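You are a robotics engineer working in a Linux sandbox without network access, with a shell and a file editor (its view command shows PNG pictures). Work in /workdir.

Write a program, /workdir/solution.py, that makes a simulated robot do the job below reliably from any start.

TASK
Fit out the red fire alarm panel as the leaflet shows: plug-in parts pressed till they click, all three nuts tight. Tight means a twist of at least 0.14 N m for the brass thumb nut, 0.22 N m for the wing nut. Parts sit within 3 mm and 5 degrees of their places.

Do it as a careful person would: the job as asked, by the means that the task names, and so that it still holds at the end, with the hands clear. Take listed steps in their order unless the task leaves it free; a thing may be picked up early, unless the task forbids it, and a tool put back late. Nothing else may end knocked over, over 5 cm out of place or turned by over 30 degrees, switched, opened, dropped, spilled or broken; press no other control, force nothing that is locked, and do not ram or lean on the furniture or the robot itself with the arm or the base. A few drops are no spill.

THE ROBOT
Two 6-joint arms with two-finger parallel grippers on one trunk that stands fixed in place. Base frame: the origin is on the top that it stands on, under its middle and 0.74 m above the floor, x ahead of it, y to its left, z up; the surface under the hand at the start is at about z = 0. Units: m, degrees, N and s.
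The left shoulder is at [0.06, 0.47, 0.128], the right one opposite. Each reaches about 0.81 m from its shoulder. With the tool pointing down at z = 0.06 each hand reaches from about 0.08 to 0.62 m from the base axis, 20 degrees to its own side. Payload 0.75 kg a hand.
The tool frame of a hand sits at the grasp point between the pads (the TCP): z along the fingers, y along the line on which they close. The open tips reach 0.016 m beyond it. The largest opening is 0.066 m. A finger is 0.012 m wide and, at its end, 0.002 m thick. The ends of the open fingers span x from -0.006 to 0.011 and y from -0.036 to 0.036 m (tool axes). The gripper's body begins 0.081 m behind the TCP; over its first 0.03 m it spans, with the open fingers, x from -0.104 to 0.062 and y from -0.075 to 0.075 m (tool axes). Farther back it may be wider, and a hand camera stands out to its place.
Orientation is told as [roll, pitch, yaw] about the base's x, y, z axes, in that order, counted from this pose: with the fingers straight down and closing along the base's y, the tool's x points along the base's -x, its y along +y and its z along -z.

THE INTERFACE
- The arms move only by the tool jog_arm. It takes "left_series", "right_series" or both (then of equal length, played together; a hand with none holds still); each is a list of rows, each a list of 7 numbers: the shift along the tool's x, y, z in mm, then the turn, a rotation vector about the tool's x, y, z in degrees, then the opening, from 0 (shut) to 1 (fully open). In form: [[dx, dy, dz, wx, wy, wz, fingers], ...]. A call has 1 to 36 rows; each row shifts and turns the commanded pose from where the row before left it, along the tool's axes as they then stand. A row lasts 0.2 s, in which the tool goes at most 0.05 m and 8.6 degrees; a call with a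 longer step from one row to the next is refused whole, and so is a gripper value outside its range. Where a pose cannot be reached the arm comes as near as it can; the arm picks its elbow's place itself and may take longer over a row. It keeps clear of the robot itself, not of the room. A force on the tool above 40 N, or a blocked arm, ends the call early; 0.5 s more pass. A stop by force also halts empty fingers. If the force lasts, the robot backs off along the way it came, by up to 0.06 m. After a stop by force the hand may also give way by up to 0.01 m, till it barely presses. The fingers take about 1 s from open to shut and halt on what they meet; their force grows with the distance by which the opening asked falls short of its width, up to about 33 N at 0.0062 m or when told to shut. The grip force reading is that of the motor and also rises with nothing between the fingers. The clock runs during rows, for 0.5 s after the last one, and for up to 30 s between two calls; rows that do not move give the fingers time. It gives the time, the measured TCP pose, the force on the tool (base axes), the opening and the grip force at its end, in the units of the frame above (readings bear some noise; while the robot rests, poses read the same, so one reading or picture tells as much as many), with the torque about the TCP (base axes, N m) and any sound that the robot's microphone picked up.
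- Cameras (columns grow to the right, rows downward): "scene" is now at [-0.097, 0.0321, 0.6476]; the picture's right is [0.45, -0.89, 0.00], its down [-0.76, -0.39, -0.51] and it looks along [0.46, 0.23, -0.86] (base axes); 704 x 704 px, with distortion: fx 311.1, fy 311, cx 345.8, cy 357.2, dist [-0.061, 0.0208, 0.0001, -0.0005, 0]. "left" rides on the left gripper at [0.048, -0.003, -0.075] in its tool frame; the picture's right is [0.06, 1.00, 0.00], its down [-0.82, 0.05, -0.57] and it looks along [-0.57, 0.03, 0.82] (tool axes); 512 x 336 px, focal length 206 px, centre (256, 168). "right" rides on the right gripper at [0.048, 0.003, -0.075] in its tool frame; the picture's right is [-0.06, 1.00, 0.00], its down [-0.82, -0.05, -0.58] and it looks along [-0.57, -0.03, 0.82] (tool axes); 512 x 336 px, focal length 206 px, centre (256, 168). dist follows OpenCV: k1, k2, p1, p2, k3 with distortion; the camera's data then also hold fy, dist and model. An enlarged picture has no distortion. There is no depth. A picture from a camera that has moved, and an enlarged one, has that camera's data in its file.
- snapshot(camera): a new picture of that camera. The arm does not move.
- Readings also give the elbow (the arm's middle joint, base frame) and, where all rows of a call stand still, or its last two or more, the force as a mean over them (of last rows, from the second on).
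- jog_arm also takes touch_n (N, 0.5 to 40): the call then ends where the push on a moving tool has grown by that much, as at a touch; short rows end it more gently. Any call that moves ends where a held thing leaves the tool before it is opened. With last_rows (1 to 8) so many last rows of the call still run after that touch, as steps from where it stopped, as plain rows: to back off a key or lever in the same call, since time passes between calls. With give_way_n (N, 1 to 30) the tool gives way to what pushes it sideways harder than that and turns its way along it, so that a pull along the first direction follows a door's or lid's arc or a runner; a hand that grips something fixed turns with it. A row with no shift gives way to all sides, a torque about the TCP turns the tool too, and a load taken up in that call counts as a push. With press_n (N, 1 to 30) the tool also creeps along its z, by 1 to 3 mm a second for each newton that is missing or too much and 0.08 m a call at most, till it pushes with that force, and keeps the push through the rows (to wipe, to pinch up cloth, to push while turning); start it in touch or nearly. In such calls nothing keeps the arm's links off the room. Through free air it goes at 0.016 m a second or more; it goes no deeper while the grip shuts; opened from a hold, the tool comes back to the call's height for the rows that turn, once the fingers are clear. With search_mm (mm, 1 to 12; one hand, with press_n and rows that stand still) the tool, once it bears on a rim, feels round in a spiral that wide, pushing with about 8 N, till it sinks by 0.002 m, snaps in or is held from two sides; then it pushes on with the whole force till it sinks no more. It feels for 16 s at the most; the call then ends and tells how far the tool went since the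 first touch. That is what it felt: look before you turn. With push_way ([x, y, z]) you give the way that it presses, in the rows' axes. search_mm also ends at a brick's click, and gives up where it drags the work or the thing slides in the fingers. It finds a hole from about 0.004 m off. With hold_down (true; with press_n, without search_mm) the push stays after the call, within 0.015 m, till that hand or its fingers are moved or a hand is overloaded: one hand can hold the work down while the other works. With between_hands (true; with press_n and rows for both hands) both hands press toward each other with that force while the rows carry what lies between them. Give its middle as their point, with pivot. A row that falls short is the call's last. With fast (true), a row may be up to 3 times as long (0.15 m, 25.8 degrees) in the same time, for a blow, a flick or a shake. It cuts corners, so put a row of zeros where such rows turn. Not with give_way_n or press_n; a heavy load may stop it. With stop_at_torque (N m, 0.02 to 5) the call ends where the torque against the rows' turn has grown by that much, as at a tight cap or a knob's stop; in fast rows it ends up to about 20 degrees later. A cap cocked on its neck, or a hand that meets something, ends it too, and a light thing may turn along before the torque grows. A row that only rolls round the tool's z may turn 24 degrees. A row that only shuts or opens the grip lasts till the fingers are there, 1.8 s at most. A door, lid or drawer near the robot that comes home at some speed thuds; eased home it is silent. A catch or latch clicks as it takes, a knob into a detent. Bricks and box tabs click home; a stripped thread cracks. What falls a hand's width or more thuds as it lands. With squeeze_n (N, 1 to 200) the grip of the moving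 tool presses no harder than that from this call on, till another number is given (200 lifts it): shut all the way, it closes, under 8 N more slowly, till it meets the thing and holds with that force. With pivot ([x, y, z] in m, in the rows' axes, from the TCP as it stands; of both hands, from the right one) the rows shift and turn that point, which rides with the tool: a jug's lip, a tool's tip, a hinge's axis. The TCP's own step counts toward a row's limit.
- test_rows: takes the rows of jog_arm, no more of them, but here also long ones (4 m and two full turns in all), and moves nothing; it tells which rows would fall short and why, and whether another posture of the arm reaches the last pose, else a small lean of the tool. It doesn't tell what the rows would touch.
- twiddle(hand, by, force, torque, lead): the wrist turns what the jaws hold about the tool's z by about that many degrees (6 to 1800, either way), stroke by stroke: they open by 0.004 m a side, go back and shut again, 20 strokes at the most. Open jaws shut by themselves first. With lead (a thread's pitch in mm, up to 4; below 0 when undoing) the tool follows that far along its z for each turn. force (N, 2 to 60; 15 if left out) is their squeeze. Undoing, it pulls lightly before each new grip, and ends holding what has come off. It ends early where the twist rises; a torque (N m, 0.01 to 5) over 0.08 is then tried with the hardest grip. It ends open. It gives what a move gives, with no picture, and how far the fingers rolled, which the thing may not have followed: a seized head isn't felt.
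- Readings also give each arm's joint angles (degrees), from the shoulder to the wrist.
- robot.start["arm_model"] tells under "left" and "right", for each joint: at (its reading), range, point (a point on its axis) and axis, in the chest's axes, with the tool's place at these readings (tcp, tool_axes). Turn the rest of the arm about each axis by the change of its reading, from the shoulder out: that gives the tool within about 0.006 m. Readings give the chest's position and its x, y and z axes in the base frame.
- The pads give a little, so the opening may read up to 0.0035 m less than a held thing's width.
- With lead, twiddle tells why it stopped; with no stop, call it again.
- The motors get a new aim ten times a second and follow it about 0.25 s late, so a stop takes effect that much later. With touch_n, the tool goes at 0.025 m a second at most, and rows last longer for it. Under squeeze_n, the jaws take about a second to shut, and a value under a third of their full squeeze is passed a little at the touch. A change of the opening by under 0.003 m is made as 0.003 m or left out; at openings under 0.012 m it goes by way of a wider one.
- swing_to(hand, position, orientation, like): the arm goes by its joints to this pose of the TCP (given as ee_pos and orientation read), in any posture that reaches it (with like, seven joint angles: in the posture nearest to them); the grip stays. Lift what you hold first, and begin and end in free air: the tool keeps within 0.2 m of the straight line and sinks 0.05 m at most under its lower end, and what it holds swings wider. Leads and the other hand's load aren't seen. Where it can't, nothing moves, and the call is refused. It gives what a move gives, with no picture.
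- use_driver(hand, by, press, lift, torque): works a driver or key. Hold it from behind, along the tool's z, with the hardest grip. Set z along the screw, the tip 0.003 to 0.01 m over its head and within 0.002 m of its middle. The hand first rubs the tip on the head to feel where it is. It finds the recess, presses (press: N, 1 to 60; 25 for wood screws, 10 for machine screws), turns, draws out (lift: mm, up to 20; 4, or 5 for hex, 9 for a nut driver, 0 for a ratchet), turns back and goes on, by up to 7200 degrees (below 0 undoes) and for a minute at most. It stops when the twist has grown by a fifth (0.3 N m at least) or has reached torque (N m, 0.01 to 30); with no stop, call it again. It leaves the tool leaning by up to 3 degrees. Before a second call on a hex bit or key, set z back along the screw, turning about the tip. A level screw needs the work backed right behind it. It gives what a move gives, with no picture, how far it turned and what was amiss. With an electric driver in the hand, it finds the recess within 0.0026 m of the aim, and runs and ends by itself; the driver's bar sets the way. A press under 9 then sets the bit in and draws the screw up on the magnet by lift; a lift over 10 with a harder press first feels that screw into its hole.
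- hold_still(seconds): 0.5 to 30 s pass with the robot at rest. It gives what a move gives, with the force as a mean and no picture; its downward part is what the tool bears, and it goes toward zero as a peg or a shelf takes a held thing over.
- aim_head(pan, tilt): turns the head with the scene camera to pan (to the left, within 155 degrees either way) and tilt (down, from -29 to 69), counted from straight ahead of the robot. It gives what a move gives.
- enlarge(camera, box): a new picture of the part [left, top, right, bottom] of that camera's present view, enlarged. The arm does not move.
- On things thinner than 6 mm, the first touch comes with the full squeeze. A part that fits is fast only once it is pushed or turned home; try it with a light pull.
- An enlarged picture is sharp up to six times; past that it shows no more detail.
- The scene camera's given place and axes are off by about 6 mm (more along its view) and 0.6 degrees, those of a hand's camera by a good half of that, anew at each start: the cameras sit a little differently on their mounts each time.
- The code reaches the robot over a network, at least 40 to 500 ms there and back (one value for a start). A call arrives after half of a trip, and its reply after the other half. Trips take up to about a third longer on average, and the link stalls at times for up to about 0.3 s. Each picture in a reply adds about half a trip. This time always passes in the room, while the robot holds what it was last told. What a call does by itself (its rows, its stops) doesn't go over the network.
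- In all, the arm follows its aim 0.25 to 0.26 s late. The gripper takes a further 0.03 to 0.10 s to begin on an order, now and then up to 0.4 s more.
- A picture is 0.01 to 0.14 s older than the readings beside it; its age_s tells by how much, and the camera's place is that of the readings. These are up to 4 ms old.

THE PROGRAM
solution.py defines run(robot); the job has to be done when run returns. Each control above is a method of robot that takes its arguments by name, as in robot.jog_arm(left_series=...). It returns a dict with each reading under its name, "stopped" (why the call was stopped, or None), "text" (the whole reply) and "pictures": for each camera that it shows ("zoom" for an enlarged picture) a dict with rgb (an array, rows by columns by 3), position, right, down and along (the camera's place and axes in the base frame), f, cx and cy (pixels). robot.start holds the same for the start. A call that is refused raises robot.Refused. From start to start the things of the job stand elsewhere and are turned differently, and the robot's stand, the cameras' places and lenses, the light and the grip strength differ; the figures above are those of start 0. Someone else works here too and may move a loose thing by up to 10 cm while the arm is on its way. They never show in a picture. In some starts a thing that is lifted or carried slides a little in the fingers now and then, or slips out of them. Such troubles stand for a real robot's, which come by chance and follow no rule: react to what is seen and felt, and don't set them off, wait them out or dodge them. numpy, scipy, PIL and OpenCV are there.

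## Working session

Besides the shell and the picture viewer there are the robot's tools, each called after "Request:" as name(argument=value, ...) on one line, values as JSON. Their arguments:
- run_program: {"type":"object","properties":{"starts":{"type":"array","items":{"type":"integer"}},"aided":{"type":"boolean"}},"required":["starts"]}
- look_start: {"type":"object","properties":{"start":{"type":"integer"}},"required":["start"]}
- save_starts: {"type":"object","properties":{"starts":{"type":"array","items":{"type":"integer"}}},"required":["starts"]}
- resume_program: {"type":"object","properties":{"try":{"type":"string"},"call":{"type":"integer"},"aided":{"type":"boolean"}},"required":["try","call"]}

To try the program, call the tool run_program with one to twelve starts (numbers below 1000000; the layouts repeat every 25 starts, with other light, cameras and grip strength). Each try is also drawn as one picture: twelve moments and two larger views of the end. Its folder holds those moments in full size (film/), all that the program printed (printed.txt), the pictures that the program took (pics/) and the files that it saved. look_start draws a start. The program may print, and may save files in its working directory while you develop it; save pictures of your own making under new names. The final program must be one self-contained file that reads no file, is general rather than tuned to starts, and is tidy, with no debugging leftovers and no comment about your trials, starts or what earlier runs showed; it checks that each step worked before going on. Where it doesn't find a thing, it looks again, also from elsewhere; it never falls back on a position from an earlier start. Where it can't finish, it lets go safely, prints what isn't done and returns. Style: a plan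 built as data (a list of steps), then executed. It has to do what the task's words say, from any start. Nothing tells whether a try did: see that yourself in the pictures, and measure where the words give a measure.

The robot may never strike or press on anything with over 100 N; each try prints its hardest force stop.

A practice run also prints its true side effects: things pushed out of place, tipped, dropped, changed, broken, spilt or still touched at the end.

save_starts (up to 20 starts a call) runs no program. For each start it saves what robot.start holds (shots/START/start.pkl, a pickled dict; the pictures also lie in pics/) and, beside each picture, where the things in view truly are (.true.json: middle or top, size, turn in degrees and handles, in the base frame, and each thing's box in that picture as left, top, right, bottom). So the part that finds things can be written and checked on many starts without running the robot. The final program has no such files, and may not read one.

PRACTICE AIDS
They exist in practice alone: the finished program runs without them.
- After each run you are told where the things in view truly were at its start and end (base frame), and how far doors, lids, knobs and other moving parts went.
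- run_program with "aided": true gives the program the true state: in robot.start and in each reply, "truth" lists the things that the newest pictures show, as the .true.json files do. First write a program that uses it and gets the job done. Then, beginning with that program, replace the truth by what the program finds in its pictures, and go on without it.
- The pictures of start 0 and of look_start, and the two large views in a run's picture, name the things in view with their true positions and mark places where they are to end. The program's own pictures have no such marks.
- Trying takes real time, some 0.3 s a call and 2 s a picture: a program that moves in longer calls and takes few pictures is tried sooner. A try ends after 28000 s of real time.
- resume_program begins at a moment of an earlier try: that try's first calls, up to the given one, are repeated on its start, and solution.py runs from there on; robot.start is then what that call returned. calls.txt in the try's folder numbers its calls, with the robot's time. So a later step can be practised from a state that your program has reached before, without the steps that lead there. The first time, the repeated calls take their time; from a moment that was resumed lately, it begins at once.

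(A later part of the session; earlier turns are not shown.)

```bash
cd /workdir && wc -l src/*.py dev/*.py
```

```text
    95 src/a_geometry.py
   100 src/b_solids.py
   220 src/c_models.py
   277 src/d_vision.py
    46 src/e_kinematics.py
   261 src/f_arm.py
   141 src/g_calibration.py
    64 src/h_clearance.py
   238 src/i_survey.py
   297 src/j_planning.py
   418 src/k_job.py
    24 src/l_plan.py
    59 dev/base.py
    12 dev/crop.py
    21 dev/e1.py
    12 dev/e10.py
    47 dev/e11.py
    17 dev/e12.py
    18 dev/e13.py
    39 dev/e2.py
    22 dev/e3.py
    22 dev/e4.py
    37 dev/e5.py
    73 dev/e6.py
    23 dev/e7.py
    24 dev/e8.py
    49 dev/e9.py
     5 dev/ed.py
    17 dev/fit0.py
    46 dev/helpers.py
    85 dev/lib.py
     2 dev/maps.py
    47 dev/models0.py
    17 dev/models1.py
    42 dev/models2.py
    20 dev/mont.py
    17 dev/replay.py
    19 dev/show.py
     8 dev/t1.py
    20 dev/t2.py
    17 dev/t_lag.py
    35 dev/t_marks.py
    20 dev/t_plan.py
    26 dev/t_survey.py
     2 dev/tags.py
    54 dev/trace.py
  3155 total
```

```bash
cd /workdir && cat src/f_arm.py
```

```text
# ---------------------------------------------------------------------------
# The arms: soft joints with friction, whose readings are corrected by a calibration.
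# ---------------------------------------------------------------------------

FULL_OPENING = 0.066
FRICTION = np.array([0.12, 0.88, 0.35, 0.12, 0.2, 0.13]) * DEG    # a moving joint trails its aim by this
GIVE = np.array([0.4, 0.42, 0.27, 0.7, 0.8, 3.5]) * DEG           # and by this for each N m of load
LEAST_TURN = np.array([0.02, 0.04, 0.03, 0.05, 0.05, 0.12]) * DEG
COST_OF_TURNING_BACK = np.array([0.3, 8, 1.5, 0.5, 0.5, 0.1])
ROW_LIMITS = np.array([0.0495, 8.5 * DEG])
MOST_ROWS = 36


class Trouble(Exception):
    """A step that did not work out."""


def zoom_box(pixel, half_height, width, height):
    """The part of a picture round a pixel, of the picture's own shape."""
    half = np.array([width / height, 1]) * np.clip(half_height, height / 12, height / 2)
    middle = np.clip(pixel, half, np.array([width, height]) - half)
    return [float(v) for v in (*(middle - half), *(middle + half))]


class Arm:
    ERRORS = np.r_[[5 * MM] * 3, [0.4 * DEG] * 2, [1 * DEG] * 3, [3 * DEG] * 3, [3.5 * MM] * 3, [0.35 * DEG] * 3]

    def __init__(self, robot, side):
        start = robot.start
        self.robot, self.side = robot, side
        self.given_shoulder = pose(np.add(start["chest position"], start["arm_model"][side]["point"][1]))
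        self.lens = start["pictures"][side]
        self.bias, self.strain, self.pressure, self.burden, self.sounds = np.zeros(6), 0.0, 0.0, 0.0, []
        self.take(start)
        self.given_mount = inverse(self.read) @ camera_pose(self.lens)
        self.set_errors(np.zeros(len(self.ERRORS)))
        self.aim, self.aim_known, self.jaws = self.read, False, self.opening

    def set_errors(self, errors):
        """Shift and lean of the shoulder, zeros of the joints, shift and turn of the camera's mount."""
        self.errors = errors
        self.shoulder = nudged(self.given_shoulder, np.r_[errors[:5], 0])
        self.zeros = errors[5:11]
        self.mount = nudged(self.given_mount, errors[11:])

    def camera(self, reading):
        return tool_pose(self.shoulder, reading + self.zeros) @ self.mount

    def error_rates(self, reading, point):
        """The step that each error gives to a thing at this point which is fixed to the camera."""
        q = reading + self.zeros
        tool = tool_pose(self.shoulder, q)
        joints = joint_rates(self.shoulder, q)
        joints[:3] += np.cross(joints[3:].T, point - tool[:3, 3]).T
        mount = lever(point - (tool @ self.mount)[:3, 3]) @ np.kron(np.eye(2), tool[:3, :3])
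        return np.c_[lever(point - self.shoulder[:3, 3])[:, :5], joints, mount]

    @property
    def joints(self):
        return self.reading + self.zeros

    @property
    def twist(self):
        """The torque with which the wrist turns the tool about its own z."""
        return -float(self.torque @ self.read[:3, 2])

    @property
    def tool(self):
        return tool_pose(self.shoulder, self.joints)

    def take(self, reply):
        axes = Rotation.from_euler("xyz", reply[self.side + "_orientation"], degrees=True).as_matrix() @ TOOL_DOWN
        self.set_read(pose(reply[self.side + "_ee_pos"], axes))
        self.opening = reply[self.side + "_opening"]
        self.force = np.array(reply.get(self.side + "_mean force", reply[self.side + "_force"]))
        self.torque = np.array(reply[self.side + "_ft_torque"])
        self.sounds += [str(value) for key, value in reply.items() if "sound" in key]
        self.reply, self.lens_to_read = reply, None

    def set_read(self, T):
        self.read, self.reading = T, joint_angles(self.given_shoulder, T)

    def sag(self, q):
        """How far above a joint its aim lies when friction plays no part."""
        forearm = math.sin(q[1] + q[2])
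        own = np.array([0, -0.75 * forearm - 1.2 * math.sin(q[1] + 0.2), -0.36 * forearm, 0, 0, 0]) * DEG
        return own + self.bias + (GIVE * joint_rates(self.shoulder, q)[2] * self.burden if self.burden else 0)

    def slack(self):
        return joint_angles(self.given_shoulder, self.aim) - self.reading - self.sag(self.reading) - self.strain

    def guess_aim(self):
        """After a call that moved the commanded pose by itself, works that pose out from the force."""
        rates = joint_rates(self.given_shoulder, self.reading)
        at_wrist = rates[:3] + np.cross(rates[3:].T, -WRIST_TO_TOOL * self.read[:3, 2]).T
        loads = np.r_[(at_wrist.T @ (self.force + self.burden * UP))[:3], (rates[3:].T @ self.torque)[3:]]
        self.aim = tool_pose(self.given_shoulder, self.reading + self.sag(self.reading) - GIVE * loads)
        self.aim_known, self.strain, self.pressure = False, 0.0, 0.0

    def swing(self, q):
        """Goes to these joints through free air, after which the commanded pose is known exactly."""
        self.bias = self.bias * self.aim_known
        aim = tool_pose(self.given_shoulder, q - self.zeros + self.sag(q))
        angles = Rotation.from_matrix(aim[:3, :3] @ TOOL_DOWN).as_euler("xyz", degrees=True)
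        like = np.insert(q * ((-1, 1, 1, -1, 1, -1) if self.side == "left" else 1) / DEG, 2, 0)
        try:
            self.take(self.robot.swing_to(hand=self.side, position=aim[:3, 3].tolist(), orientation=angles.tolist(),
                                          like=like.tolist()))
        except self.robot.Refused as refusal:
            raise Trouble(f"the {self.side} arm cannot swing: {refusal}") from None
        self.aim, self.aim_known, self.strain, self.pressure = aim, True, 0.0, 0.0
        if self.reply["stopped"]:
            self.guess_aim()

    def send(self, rows, **options):
        self.take(self.robot.jog_arm(**{self.side + "_series": rows}, **options))
        if self.reply["stopped"] or any("out of reach" in key for key in self.reply):
            self.guess_aim()
            return False
        return True

    def row(self, step=(0,) * 6):
        return [*map(float, step), float(np.clip(self.jaws / FULL_OPENING, 0, 1))]

    def holds(self, width):
        return max(width - 5, 1.5) < self.opening / MM < width + 3

    def heard_click(self):
        return any(word in sound for sound in self.sounds for word in ("click", "snap"))

    def grip(self, jaws, **options):
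        self.jaws = jaws
        self.send([self.row()] * 2, **options)

    def follow(self, path, push=None, learn=True, rest=1, loose=False, **options):
        """Takes the joints through a list of angles, one to a row, making up for friction and sag.

        push lists a force for each row which the tool is to exert there; loose leaves no pull on the joints.
        Tells whether all rows ran."""
        start, slack = self.reading, self.slack()
        here, aim, rows, travel = start, self.aim, [], np.zeros(6)
        for i, q in enumerate(path):
            step = q - self.zeros - here
            step = step * (np.abs(step) > LEAST_TURN)
            here, travel = here + step, np.where(step * travel < 0, 0, travel) + step
            slack = np.where(step != 0, np.sign(step) * FRICTION, slack) * (not loose)
            strain = 0 if push is None else GIVE * (joint_rates(self.shoulder, q)[:3].T @ push[i])
            change = difference(tool_pose(self.given_shoulder, here + self.sag(here) + slack + strain), aim)
            count = max(1, math.ceil(max(np.linalg.norm(change.reshape(2, 3), axis=1) / ROW_LIMITS)))
            for _ in range(count):
                local = (change.reshape(2, 3) @ aim[:3, :3]) / count
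                rows.append(self.row([*local[0] / MM, *local[1] / DEG]))
                aim = aim @ pose(local[0], rotation(local[1]))
        rows += [self.row()] * rest
        if not all(self.send(rows[i:i + MOST_ROWS], **options) for i in range(0, len(rows), MOST_ROWS)):
            return False
        self.aim, self.strain, self.pressure = aim, strain, 0.0 if push is None else -push[-1][2]
        if learn and push is None:
            slid = (np.abs(travel) > 0.7 * DEG) | ((self.reading - start) * np.sign(travel) > 0.1 * DEG)
            found = self.slack()
            excess = np.where(slid, found - slack, found - np.clip(found, -FRICTION, FRICTION))
            self.bias = np.clip(self.bias + (0.6 if norm(change[:3]) < 6 * MM else 0.3) * excess, -DEG, DEG)
        return True

    def relax(self):
        """Takes the strain off the joints, so that the tool stays where it is when it lets go."""
        self.follow([self.joints], learn=False, loose=True)

    def roll(self, angle, stride=23 * DEG, **options):
        """Turns the last joint alone; tells whether it went all the way."""
        count = min(math.ceil(abs(angle) / stride), MOST_ROWS)
        done = self.send([self.row((0, 0, 0, 0, 0, angle / count / DEG))] * count, **options)
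        self.aim = self.aim @ turn(z=angle) if done else self.read
        return done

    def steer(self, goal, point=None):
        """The joints for a small move; those with much friction turn back only where the others can't do it."""
        tool, slack = self.tool, self.slack()
        frame = lever(np.zeros(3) if point is None else point - tool[:3, 3])
        frame = frame / np.array([0.2 * MM, 0.2 * MM, 0.7 * MM, 0.35 * DEG, 0.35 * DEG, 0.25 * DEG])[:, None]
        rates, miss = frame @ joint_rates(self.shoulder, self.joints), frame @ difference(goal, tool)
        choices = []
        for free in itertools.product((1,), (0, 1), (0, 1), (0, 1), (0, 1), (1,)):
            step = np.linalg.lstsq(rates * free, miss, rcond=1e-6)[0] * free
            choices.append((norm(rates @ step - miss) ** 2 + COST_OF_TURNING_BACK @ (step * slack < 0), step))
        return self.joints + min(choices, key=lambda c: c[0])[1]

    def is_at(self, goal, within, point=None):
        """Whether the tool, or a point that rides with it, is so near sideways; in height and turn it may be farther."""
        miss = lever(np.zeros(3) if point is None else point - self.tool[:3, 3]) @ difference(goal, self.tool)
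        return norm(miss[:2]) < within and abs(miss[2]) < 2 * within and norm(miss[3:]) < within * 1.6 * DEG / MM

    def go(self, path, **options):
        if not self.follow(path, **options):
            raise Trouble(f"the {self.side} arm was stopped: {self.reply['stopped']}")

    def settle(self, goal, within, point=None, tries=5, learn=True):
        for _ in range(tries):
            if self.is_at(goal, within, point):
                return True
            self.go([self.steer(goal, point)], rest=0, learn=learn)
        return self.is_at(goal, within, point)

    def lower(self, goal, hold, within, point=lambda: None, stride=2.5 * MM):
        """Sinks to a pose by steps that correct the miss sideways; waits at the height hold till that is small."""
        waits = stalls = 0
        while (left := self.tool[2, 3] - goal[2, 3]) > 0.7 * MM and stalls < 3:
            lined_up = waits > 5 or left < hold - 1.5 * MM or self.is_at(shift(z=left) @ goal, within, point())
            height = max(left - stride, 0 if lined_up else min(hold, left))
            self.go([self.steer(shift(z=height) @ goal, point())], rest=0, learn=left > hold - 1.5 * MM)
            waits += height > left - 0.7 * MM
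            stalls += height <= left - 0.7 * MM < self.tool[2, 3] - goal[2, 3] - 0.4 * MM

    def line(self, goal, start=None, stride=0.025):
        """The joints along a straight move of the tool that slows at its end."""
        start = self.tool if start is None else start
        step = difference(goal, start)
        length, left = max(norm(step[:3]), norm(step[3:]) * 0.2, 1e-6), [0.0]
        while left[-1] + min(stride, 2.5 * MM + 1.5 * left[-1]) < length:
            left.append(left[-1] + min(stride, 2.5 * MM + 1.5 * left[-1]))
        path = joint_angles(self.shoulder, np.array([nudged(start, step * (1 - d / length)) for d in left[::-1]]))
        if np.isnan(path).any():
            raise Trouble(f"out of the {self.side} arm's reach")
        return list(path)

    def slide(self, goal, stride=0.025, learn=True):
        self.go(self.line(goal, stride=stride), learn=learn)

    def press(self, force, depth=0.0):
        """Bears down with a force, and with that of an aim so much lower; gives how far the tool sank."""
        start = self.tool
        forces = np.linspace(self.pressure, force, 2 + int(abs(force - self.pressure) / 6))[1:]
        self.go([joint_angles(self.shoulder, shift(z=-depth) @ start)] * len(forces), push=-np.outer(forces, UP), rest=2)
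        return start[2, 3] - self.tool[2, 3]

    def sweep(self, goal, start=None):
        """The joints along a move in which they all turn evenly."""
        start = self.joints if start is None else start
        probes = [tool_pose(self.shoulder, start + t * (goal - start)) for t in np.linspace(0, 1, 7)]
        steps = np.array([difference(a, b) for a, b in zip(probes[1:], probes)]).reshape(-1, 2, 3)
        count = max(1, math.ceil(6 * (np.linalg.norm(steps, axis=2) / ROW_LIMITS).max() / 0.93))
        return [start + (goal - start) * (i + 1) / count for i in range(count)]

    def look(self, point=None, radius=None, screens=()):
        """A picture from the hand's camera: the whole view, or so far round a point."""
        if point is None:
            picture = self.robot.snapshot(camera=self.side)["pictures"][self.side]
        else:
            wide = View(self.lens, self.camera(self.reading))
            box = zoom_box(wide.pixels(point), wide.f * radius / wide.depth(point), wide.width, wide.height)
            picture = self.robot.enlarge(camera=self.side, box=box)["pictures"]["zoom"]
        lens = camera_pose(picture)
        if self.lens_to_read is None:
            self.lens_to_read = inverse(lens) @ self.read
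        self.set_read(lens @ self.lens_to_read)
        fingers = finger_screen(round(self.opening / MM))
        view = View(picture, self.camera(self.reading), [(fingers, self.tool), *screens])
        view.reading = self.reading
        return view
```

```bash
cd /workdir && cat src/k_job.py src/l_plan.py
```

```text
# ---------------------------------------------------------------------------
# The job: skills for one part at a time, and what to do when one of them fails.
# ---------------------------------------------------------------------------

SCENERY = (CASE, NEIGHBOUR, LEAFLET, BOARD, MAT, REST)
SEARCH_ORDER = (*SCENERY, STRAP, BATTERY, BATTERY, SUPPLY, DISPLAY, BLUE_PLUG, CARD, CARD, ORANGE_PLUG, YELLOW_PLUG, FUSE, FUSE,
                THUMB_NUT, THUMB_NUT, WHITE_PLUG, BUZZER, RELAY, RELAY, WING_NUT)
MOST_STROKES = 30
TIGHT_MARGIN = 0.13
FLIPS = (np.eye(4), turn(z=math.pi), turn(y=math.pi), turn(x=math.pi))


class Job:
    def __init__(self, robot):
        self.robot, self.head = robot, Head(robot)
        self.arms = [Arm(robot, side) for side in ("left", "right")]
        self.things = [Thing(kind) for kind in SEARCH_ORDER]
        self.case, self.board = self.of_kind(CASE)[0], self.of_kind(BOARD)[0]
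        self.case.fitted, self.shunned = True, []

    def of_kind(self, kind):
        return [thing for thing in self.things if thing.kind is kind]

    def others(self, thing):
        return [other for other in self.things if other is not thing]

    def held_by(self, arm):
        return next((thing for thing in self.things if thing.holder is arm), None)

    # Moving ------------------------------------------------------------------

    def travel(self, arm, goal, jaws=None):
        """Takes a hand to a pose; out of a tight place and into one it goes slowly and straight."""
        load, fixed = self.held_by(arm), obstacles(self.things)
        if np.isnan(joint_angles(arm.shoulder, goal)).any():
            raise Trouble(f"out of the {arm.side} arm's reach")
        own = carried_blocks(arm, jaws or arm.opening, load)
        if rise := headroom(arm, arm.tool, own, fixed):
            arm.slide(shift(z=rise) @ arm.tool, stride=0.015)
        arm.jaws, above = jaws or arm.jaws, shift(z=(rise := headroom(arm, goal, own, fixed))) @ goal
        arm.go(travel_path(arm, joint_angles(arm.shoulder, above), own, fixed))
        if rise:
            arm.settle(above, 1.2 * MM)
            arm.slide(goal, stride=0.015)

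    def park(self, arm):
        goal = pose((0.24, math.copysign(0.5, arm.shoulder[1, 3]), 0.3), TOOL_DOWN)
        if not arm.is_at(goal, 0.02):
            self.travel(arm, goal)

    def use(self, arm):
        """Clears the other arm away."""
        self.park(self.arms[1 - self.arms.index(arm)])
        return arm

    # Looking -----------------------------------------------------------------

    def survey(self, kinds=SEARCH_ORDER):
        """Checks from the head where the loose things are, and looks for those that are not there."""
        for arm in self.arms:
            self.park(arm)
        survey = Survey(self.head.survey(), self.things)
        loose = [t for t in self.things if t.kind in kinds and not t.holder and (t is self.case or not t.fitted)]
        for thing in placed(loose):
            if thing is not self.case:
                survey.confirm(thing)
        for anywhere in (False, True):
            for thing in loose:
                if thing.T is None:
                    survey.find(thing, survey.GOOD if anywhere or thing.kind in SCENERY else survey.SURE, anywhere)
        return survey

    def find_case(self):
        """Starts the calibration with the case as the head sees it."""
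        views = self.survey(SCENERY[:3]).views
        if self.case.T is None:
            raise Trouble("the panel case is not in sight")
        calibration = Calibration([*self.arms, self.head], pose((*self.case.T[:2, 3], 0)) @ turn(z=heading(self.case.T)))
        for view in sorted(views, key=lambda v: norm(v.pixels(self.case.middle) - v.centre)):
            if view.inside(view.pixels(apply(calibration.case, CASE.shape.points))).mean() > 0.3:
                calibration.sight_case(self.head, view, CASE.shape)
        return calibration

    def prepare(self):
        """Finds the case, calibrates the cameras and the arms on it, and then finds everything else."""
        for arm in self.arms:
            arm.swing(arm.joints)
        calibration = self.find_case()
        for arm in self.arms:
            self.calibrate(self.use(arm), calibration)
        self.case.T = calibration.case
        for thing in self.others(self.case):
            thing.T = None
        self.survey()

    def calibrate(self, arm, calibration):
        rng, tools = np.random.default_rng(0), []
        for yaw, pitch, roll, x, y, away in rng.uniform((-180, -35, -40, -50, -30, 220), (180, 45, 40, 50, 30, 400), (3000, 6)):
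            R = turn(z=yaw * DEG) @ turn(y=pitch * DEG) @ turn(x=roll * DEG) @ pose(axes=TOOL_DOWN)
            target = apply(calibration.case, np.array([x, y, 20]) * MM)
            tools.append(pose(target) @ R @ pose(-arm.mount[:3, 3] - away * MM * np.array([-0.28, 0, 0.96])))
        tools = np.array(tools)
        tools = tools[posture_cost(joint_angles(arm.shoulder, tools)) < 1]
        hands = blocks(tools, hand_boxes(0, 66))
        low, high = (hands[..., :3] - extents(hands)).min(1), (hands[..., :3] + extents(hands)).max(1)
        tools = tools[(low[:, 2] > 0.125) & (low[:, 0] > 0.08) & (high[:, 0] < 0.5)][:150]
        unseen = blocks(np.eye(4), spans([span(400, 0, 700, 2000, 0, 90)]))
        arm.jaws = FULL_OPENING
        for q in calibration.best_postures(arm, list(joint_angles(arm.shoulder, tools)), 7):
            arm.go(travel_path(arm, q, carried_blocks(arm, arm.jaws, None), np.vstack([obstacles(self.things), unseen])))
            calibration.sight_case(arm, arm.look(), CASE.shape)
        views, openings = [], []
        for jaws in (0.05, 0.03, 0.012):
            arm.grip(jaws)
            views.append(arm.look(apply(arm.tool, (0, 0, 5 * MM)), 0.026))
            openings.append(arm.opening)
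        calibration.sight_fingers(arm, views, openings)
        arm.jaws = FULL_OPENING

    def sight(self, arm, thing, earlier=(), reach=8 * MM):
        """Fits a lying thing in a new picture from a hand and in earlier ones; gives the new picture."""
        kind, others = thing.kind, bodies_near(self.others(thing), thing.middle)
        view = arm.look(thing.middle, norm(kind.size) / 2 + reach + 8 * MM)
        views, ground = [*earlier, view], ground_at(self.others(thing), thing.middle)
        tips = 3 * DEG if kind is BOARD or kind.size.max() < 0.07 else DEG
        stiffness, spreads = doubt((5 * MM, 5 * MM, 2 * MM), (tips, tips, 10 * DEG)), (7, 3.5, 1.8, 1.0)

        def best(poses, keep):
            starts = [T for _, T in search(view, kind.shape, poses, reach, others, 0.6 * MM, keep)]
            return max((refine(views, kind.shape, T, stiffness, others, spreads) for T in starts),
                       key=lambda f: f.score, default=Fit(thing.T))

        def laid_flat(T):
            middle = apply(T, kind.middle)
            height = apply(kind.resting(levelled(T), 0, 0, ground), kind.middle)[2]
            return kind.resting(levelled(T), *view.on_level(view.pixels(middle), height)[:2], ground)

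        fit = refine(views, kind.shape, thing.T, stiffness, others, spreads)
        if fit.score < 0.6 or not earlier:
            turns = (0,) if kind.turns > 2 and lean(thing.T) < 0.5 else (0, -6, 6)
            poses = [nudged(thing.T, np.r_[0, 0, 0, 0, 0, a * DEG], thing.middle) for a in turns]
            fit = max(fit, best(poses, 2), key=lambda f: f.score - 0.03 * (f is not fit))
        if fit.score < 0.55 and kind.size.max() < 0.07 and not thing.examined:
            poses = [kind.resting(turn(z=a * DEG) @ rest, *thing.middle[:2], ground) for rest in kind.rests
                     for a in range(0, 180 if kind.marked else 360, 12)]
            anew = best(poses, 6)
            if anew.score > fit.score + 0.08:
                fit, thing.way_up_known = anew, not kind.marked
        flat = laid_flat(fit.T)
        if norm(difference(flat, fit.T) * (0, 0, 25, 1, 1, 0)) < 9 * DEG:
            flat = refine(views, kind.shape, flat, doubt((5 * MM, 5 * MM, 0.2 * MM), (0.2 * DEG, 0.2 * DEG, 10 * DEG)), others, spreads)
            fit = max(fit, flat, key=lambda f: f.score + 0.05 * (f is flat))
        if fit.score < 0.38:
            thing.doubt()
            raise Trouble(f"the {kind.name} is not where it was")
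        thing.T = fit.T
        return view

    def examine(self, arm, thing, near):
        """Looks at a thing aslant, for its exact place, its way up and the places of its neighbours."""
        self.travel(arm, viewpoint(arm, thing, self.others(thing), near), FULL_OPENING)
        wide, surroundings = arm.look(), thing.blocks[None] + np.r_[0, 0, 0, [0.04] * 3, [0] * 9]
        for other in placed(self.others(thing)):
            if not other.fitted and clearance(surroundings, other.blocks)[0] < 0:
                around = bodies_near(self.others(other), other.middle)
                stiffness = doubt((4 * MM, 4 * MM, 0.5 * MM), (0.5 * DEG, 0.5 * DEG, 2 * DEG))
                for _, T in search(wide, other.kind.shape, [other.T], 9 * MM, around, keep=1):
                    fit = refine([wide], other.kind.shape, T, stiffness, around, guess=other.T)
                    other.T = fit.T if fit.score > 0.45 and fit.count > 25 else other.T
        view = self.sight(arm, thing, reach=0.014)
        if not thing.way_up_known:
            middle, others = pose(thing.kind.middle), bodies_near(self.others(thing), thing.middle)
            ways = [thing.T @ middle @ flip @ inverse(middle) for flip in FLIPS]
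            thing.T = max(ways, key=lambda T: mark_evidence(view, thing.kind.marked, T, others))
        thing.way_up_known, thing.examined = True, True

    def sight_held(self, arm, thing, view):
        """Fits the held thing, which may have slid in the fingers."""
        kind, tool = thing.kind, arm.tool
        if not arm.holds(thing.width):
            raise Trouble(f"the {kind.name} is not in the fingers")
        stiffness = doubt((2 * MM, 0.6 * MM, 2 * MM), (2 * DEG, 4 * DEG, 1.5 * DEG), tool)
        fit = refine([view], kind.shape, tool @ thing.grasp, stiffness, spreads=(5, 2.5, 1.3, 0.9))
        if fit.score < 0.6:
            pads = pose((PAD_MIDDLE, 0, TIP - 2 * MM))
            poses = [tool @ pads @ turn(y=a * DEG) @ inverse(pads) @ shift(z=z * MM) @ thing.grasp
                     for a in (0, -8, 8, -18, 18) for z in (0, 4, 8)]
            fits = [refine([view], kind.shape, T, stiffness, spreads=(4, 2, 1.3, 0.9))
                    for _, T in search(view, kind.shape, poses, 5 * MM, grain=0.5 * MM, keep=4, level=False)]
            fit = max([fit, *fits], key=lambda f: f.score - 0.06 * (f is not fit))
        if fit.score > 0.3:
            thing.grasp = inverse(tool) @ fit.T
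        return fit

    def sight_panel(self, views, base):
        """Fits the case or the board in close views, and moves all that is fitted along with it."""
        fitted = [t.body for t in self.things if t.fitted and t is not base and t is not self.case]
        stiffness = doubt((1.5 * MM, 1.5 * MM, 0.5 * MM), (0.15 * DEG, 0.15 * DEG, 0.5 * DEG))
        fit = refine(views, base.kind.shape, base.T, stiffness, fitted, (5, 2.5, 1.3, 0.9))
        if fit.score > 0.35 and fit.count > 30:
            step = fit.T @ inverse(base.T)
            for thing in self.things:
                thing.T = step @ thing.T if thing.fitted else thing.T
        return fit

    def look_at_held(self, arm, thing, beyond=0.0):
        middle = apply(shift(z=-beyond / 2) @ arm.tool @ thing.grasp, thing.kind.middle)
        view = arm.look(middle, norm(thing.kind.size) / 2 + beyond / 2 + 0.01)
        self.sight_held(arm, thing, view)
        view.screens.append((thing.kind.shape, arm.tool @ thing.grasp))
        return view

    # Handling ----------------------------------------------------------------

    def pick(self, thing, route):
        """Takes a thing up, unless it turns out to lie otherwise than planned."""
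        arm, planned = route.arm, thing.T

        def goal(rise=0.0):
            return shift(z=rise) @ thing.T @ inverse(route.grasp)

        self.travel(arm, goal(HOVER), opening_for(route.width) * MM)
        views = [self.sight(arm, thing)]
        change = difference(thing.T @ pose(thing.kind.middle), planned @ pose(thing.kind.middle))
        if norm(change[:3]) > 6 * MM or norm(change[3:] * (1, 1, thing.kind.turns < 3 or lean(planned) > 0.5)) > 7 * DEG:
            return
        tips = apply(goal(), [(x * MM, 0, TIP) for x in (-1, 10)])[:, 2].min()
        above = min(apply(thing.T, thing.kind.corners)[:, 2].max() - tips + 3 * MM, HOVER - 5 * MM)
        arm.slide(goal(above + 3 * MM))
        self.sight(arm, thing, views)
        self.shunned.append((arm, goal()))
        self.close_on(arm, thing, goal(), above, route.width)
        miss = difference(inverse(arm.tool) @ thing.T, route.grasp) * (1, 0, 1, 0, 1, 0)
        thing.holder, thing.grasp, thing.width = arm, nudged(route.grasp, miss), route.width
        arm.slide(shift(z=HOVER) @ arm.tool, stride=0.015, learn=False)
        self.look_at_held(arm, thing)
        self.shunned.pop()

    def close_on(self, arm, thing, goal, above, width):
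        """Lowers the open fingers round a thing and shuts them."""
        arm.lower(goal, above, 1.1 * MM, stride=7 * MM)
        if (np.abs(difference(goal, arm.tool)[:3] @ goal[:3, :3]) > np.array([3, 3.5, 2.5]) * MM).any():
            raise Trouble(f"the fingers did not get round the {thing.kind.name}")
        arm.grip(0)
        if not arm.holds(width):
            arm.grip(opening_for(width) * MM)
            thing.examined = False
            raise Trouble(f"the fingers missed the {thing.kind.name}")

    def let_go(self, arm, thing, T):
        arm.relax()
        arm.grip(opening_for(thing.width) * MM)
        thing.T, thing.holder = T, None
        arm.slide(shift(z=HOVER) @ arm.tool, stride=0.015, learn=False)

    def set_down(self, thing, station):
        arm = thing.holder
        self.travel(arm, shift(z=0.03) @ station @ inverse(thing.grasp))
        self.look_at_held(arm, thing)
        goal = station @ inverse(thing.grasp)
        arm.slide(shift(z=8 * MM) @ goal)
        arm.lower(shift(z=-1.8 * MM) @ goal, 5 * MM, 2 * MM, stride=3.5 * MM)
        self.let_go(arm, thing, shift(*(arm.tool @ thing.grasp)[:2, 3] - station[:2, 3]) @ station)

    def seat(self, step):
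        return self.of_kind(step.base)[0].T @ shift(*np.multiply(step.place, MM))

    def enter(self, thing, step, turned):
        """Guides a held part into the mouth of its seat, and lowers it till it meets something."""
        arm, base, mouth = thing.holder, self.of_kind(step.base)[0], step.depth * MM

        def goal(height):
            return shift(z=height) @ self.seat(step) @ turned @ inverse(thing.grasp)

        def bottom():
            return (arm.tool @ thing.grasp)[:3, 3]

        self.travel(arm, goal(mouth + 0.022))
        views = [self.look_at_held(arm, thing, 0.03)]
        self.sight_panel(views, base)
        arm.slide(goal(mouth + 7 * MM))
        for _ in range(3):
            views[1:] = [self.look_at_held(arm, thing, 0.015)]
            self.sight_panel(views, base)
            if arm.is_at(goal(self.height(thing, step)), 1.8 * MM, bottom()):
                break
            arm.settle(goal(mouth + 7 * MM), MM, bottom(), tries=2)
        arm.lower(goal(mouth - 2 * MM), 3.5 * MM, 0.45 * MM, bottom)
        for _ in range(8):
            if arm.press(2, 2.5 * MM) < 0.6 * MM or self.height(thing, step) < -0.5 * MM:
                break
        if self.height(thing, step) > mouth - 2 * MM:
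            raise Trouble(f"the {thing.kind.name} did not enter its seat")

    def height(self, thing, step):
        """How far the held part still is over its seat."""
        return (thing.holder.tool @ thing.grasp)[2, 3] - self.seat(step)[2, 3]

    def insert(self, thing, step, turned):
        arm = thing.holder
        arm.sounds.clear()
        self.enter(thing, step, turned)
        for force in step.forces:
            if not arm.heard_click():
                arm.press(force, MM)
        if not arm.heard_click():
            self.look_at_held(arm, thing)
            tipped = lean(arm.tool @ thing.grasp) > (5 if step.twist else 2.5) * DEG
            if tipped or not step.twist and self.height(thing, step) > 1.8 * MM:
                raise Trouble(f"the {thing.kind.name} did not go home")
        self.let_go(arm, thing, shift(z=self.height(thing, step) * bool(step.twist)) @ self.seat(step) @ turned)
        thing.fitted = True

    def sight_nut(self, arm, nut, step):
        """Fits a nut on its stud, for its height and the way it points."""
        others, seat = bodies_near(self.others(nut), nut.middle), self.seat(step)
        view = arm.look(nut.middle, 0.035)
        stiffness = doubt((0.6 * MM, 0.6 * MM, 2 * MM), (0.5 * DEG, 0.5 * DEG, 8 * DEG))
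        upright = pose((*seat[:2, 3], nut.T[2, 3])) @ turn(z=heading(nut.T))
        fit = refine([view], nut.kind.shape, upright, stiffness, others, (7, 3.5, 1.8, 1))
        if fit.score < 0.5:
            poses = [upright @ turn(z=a * DEG) for a in range(0, 360 // nut.kind.turns, 15)]
            fit = max([fit, *(refine([view], nut.kind.shape, T, stiffness, others, (7, 3.5, 1.8, 1))
                              for _, T in search(view, nut.kind.shape, poses, 4 * MM, others))], key=lambda f: f.score)
        if fit.score < 0.35:
            nut.fitted, nut.examined = False, False
            raise Trouble(f"the {nut.kind.name} is not on its stud")
        nut.T = pose(fit.T[:3, 3]) @ turn(z=heading(fit.T))

    def tighten(self, nut, step):
        """Runs a nut down its stud by rolls of the wrist, till the twist is well over what is asked."""
        wrench = Wrench(self.arms, self.others(nut), nut)
        arm, jaws = self.use(wrench.arm), opening_for(wrench.width) * MM
        self.travel(arm, shift(z=0.025) @ wrench.start(), jaws)
        for _ in range(MOST_STROKES):
            self.sight_nut(arm, nut, step)
            goal = wrench.start()
            arm.roll(joint_angles(arm.shoulder, goal)[5] - arm.joints[5])
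            if arm.tool[2, 3] - goal[2, 3] < 0.01:
                arm.settle(goal, 0.9 * MM, tries=3)
            self.close_on(arm, nut, goal, 0.012, wrench.width)
            arm.press(2)
            first, near_seat = arm.joints[5], nut.T[2, 3] - self.seat(step)[2, 3] < 1.6 * MM
            tight = self.wind(arm, wrench.last, 5 * DEG if near_seat else 15 * DEG, step.twist)
            turned = arm.joints[5] - first
            nut.T = nut.T @ turn(z=-turned) @ shift(z=-0.9 * MM * turned / 2 / math.pi)
            arm.relax()
            arm.grip(jaws)
            if tight:
                nut.tight = True
                arm.slide(shift(z=HOVER) @ arm.tool, stride=0.015, learn=False)
                return arm.swing(arm.joints)
        raise Trouble(f"the {nut.kind.name} does not get tight")

    def wind(self, arm, last, stride, twist):
        """Rolls on to the last joint's angle; tells whether the nut got tight on the way."""
        while last - arm.joints[5] > 4 * DEG:
            if not arm.roll(min(last - arm.joints[5], MOST_ROWS * stride), stride, stop_at_torque=0.12):
                twists = []
                while len(twists) < 6 or (len(twists) < 30 and np.mean(twists[-3:]) > 0.15 and arm.joints[5] < last + 4 * DEG):
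                    arm.roll(1.5 * DEG)
                    twists.append(arm.twist)
                    if len(twists) > 1 and np.mean(twists[-2:]) > TIGHT_MARGIN + 1.2 * twist:
                        return True
        return False

    def recover(self):
        """Lifts the hands clear after a mishap, and takes note of what they no longer hold."""
        for arm in self.arms:
            thing = self.held_by(arm)
            if thing and not arm.holds(thing.width):
                thing.last_seen, thing.T, thing.holder = arm.tool[:3, 3], None, None
            if arm.tool[2, 3] < 0.15:
                arm.relax()
                arm.follow(arm.line(shift(z=0.03) @ arm.tool, stride=0.01), learn=False)
            if not arm.aim_known:
                arm.swing(arm.joints)

    # One step of the plan ----------------------------------------------------

    def route(self, step):
        """The best route for a part that will do for a step."""
        loose = [t for t in self.of_kind(step.kind) if not t.fitted and t.T is not None]
        loose = [t for t in loose if t.holder] or [t for t in loose if t.examined] or loose
        routes = [Route(self.arms, self.things, thing, self.seat(step), step.tilt_cost, self.shunned) for thing in loose]
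        if not routes:
            raise Trouble(f"no {step.kind.name} is in sight")
        return min(routes, key=lambda route: route.cost)

    def nut_on(self, step):
        on_stud = (t for t in self.of_kind(step.kind) if t.fitted and norm((t.T - self.seat(step))[:2, 3]) < 0.01)
        return next(on_stud, None) if step.twist else None

    def advance(self, step):
        """Does the next piece of a step; tells whether the step is then done."""
        if nut := self.nut_on(step):
            self.tighten(nut, step)
            return True
        if not placed(t for t in self.of_kind(step.kind) if not t.fitted) and not any(t.holder for t in self.things):
            self.survey()
        route = self.route(step)
        thing = route.thing
        if not thing.examined:
            arm = route.arm if np.isfinite(route.cost) else min(self.arms, key=lambda a: norm(a.shoulder[:3, 3] - thing.middle))
            near = joint_angles(arm.shoulder, thing.T @ inverse(route.grasp)) if np.isfinite(route.cost) else arm.joints
            self.examine(self.use(arm), thing, near)
        elif not np.isfinite(route.cost):
            raise Trouble(f"no way to handle the {thing.kind.name}")
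        elif not thing.holder:
            self.use(route.arm)
            self.pick(thing, route)
        elif route.station is not None:
            self.set_down(thing, route.next_pose())
        else:
            self.insert(thing, step, inverse(self.seat(step)) @ route.next_pose())
        return thing.fitted and not step.twist


# ---------------------------------------------------------------------------
# The plan, as the leaflet shows it. Places are millimetres in the frame of the case or the board.
# ---------------------------------------------------------------------------

Step = collections.namedtuple("Step", "kind base place depth forces twist tilt_cost", defaults=((), 0, 5))
TILL_IT_CLICKS = (10, 16, 22, 28, 33)

PLAN = [
    Step(BOARD, CASE, (-20, 43, 16), 11, tilt_cost=2),
    *(Step(THUMB_NUT, CASE, (x, y, 18), 9, twist=0.14, tilt_cost=1) for x, y in STUDS),
    *(Step(plug, BOARD, (x, 36, 2), 8, TILL_IT_CLICKS)
      for plug, x in ((ORANGE_PLUG, -57), (BLUE_PLUG, -19), (YELLOW_PLUG, 19), (WHITE_PLUG, 57))),
    *(Step(CARD, BOARD, (x, -8, 2), 10, TILL_IT_CLICKS) for x in (-76, -42)),
    *(Step(RELAY, BOARD, (x, 2, 2), 6, TILL_IT_CLICKS) for x in (42, 74)),
    Step(BUZZER, BOARD, (60, -32, 2), 5.2, TILL_IT_CLICKS),
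    *(Step(FUSE, BOARD, (x, -36, 2), 7, TILL_IT_CLICKS) for x in (-12, 24)),
    Step(DISPLAY, CASE, (113, -60, 36), 6, TILL_IT_CLICKS),
    Step(SUPPLY, CASE, (118, 52, 6), 10, TILL_IT_CLICKS),
    *(Step(BATTERY, CASE, (x, -62, 6), 10, tilt_cost=1) for x in (-87, 23)),
    Step(STRAP, CASE, (*TALL_STUD, 59), 16, tilt_cost=1),
    Step(WING_NUT, CASE, (*TALL_STUD, 71), 13, twist=0.22, tilt_cost=0),
]
```

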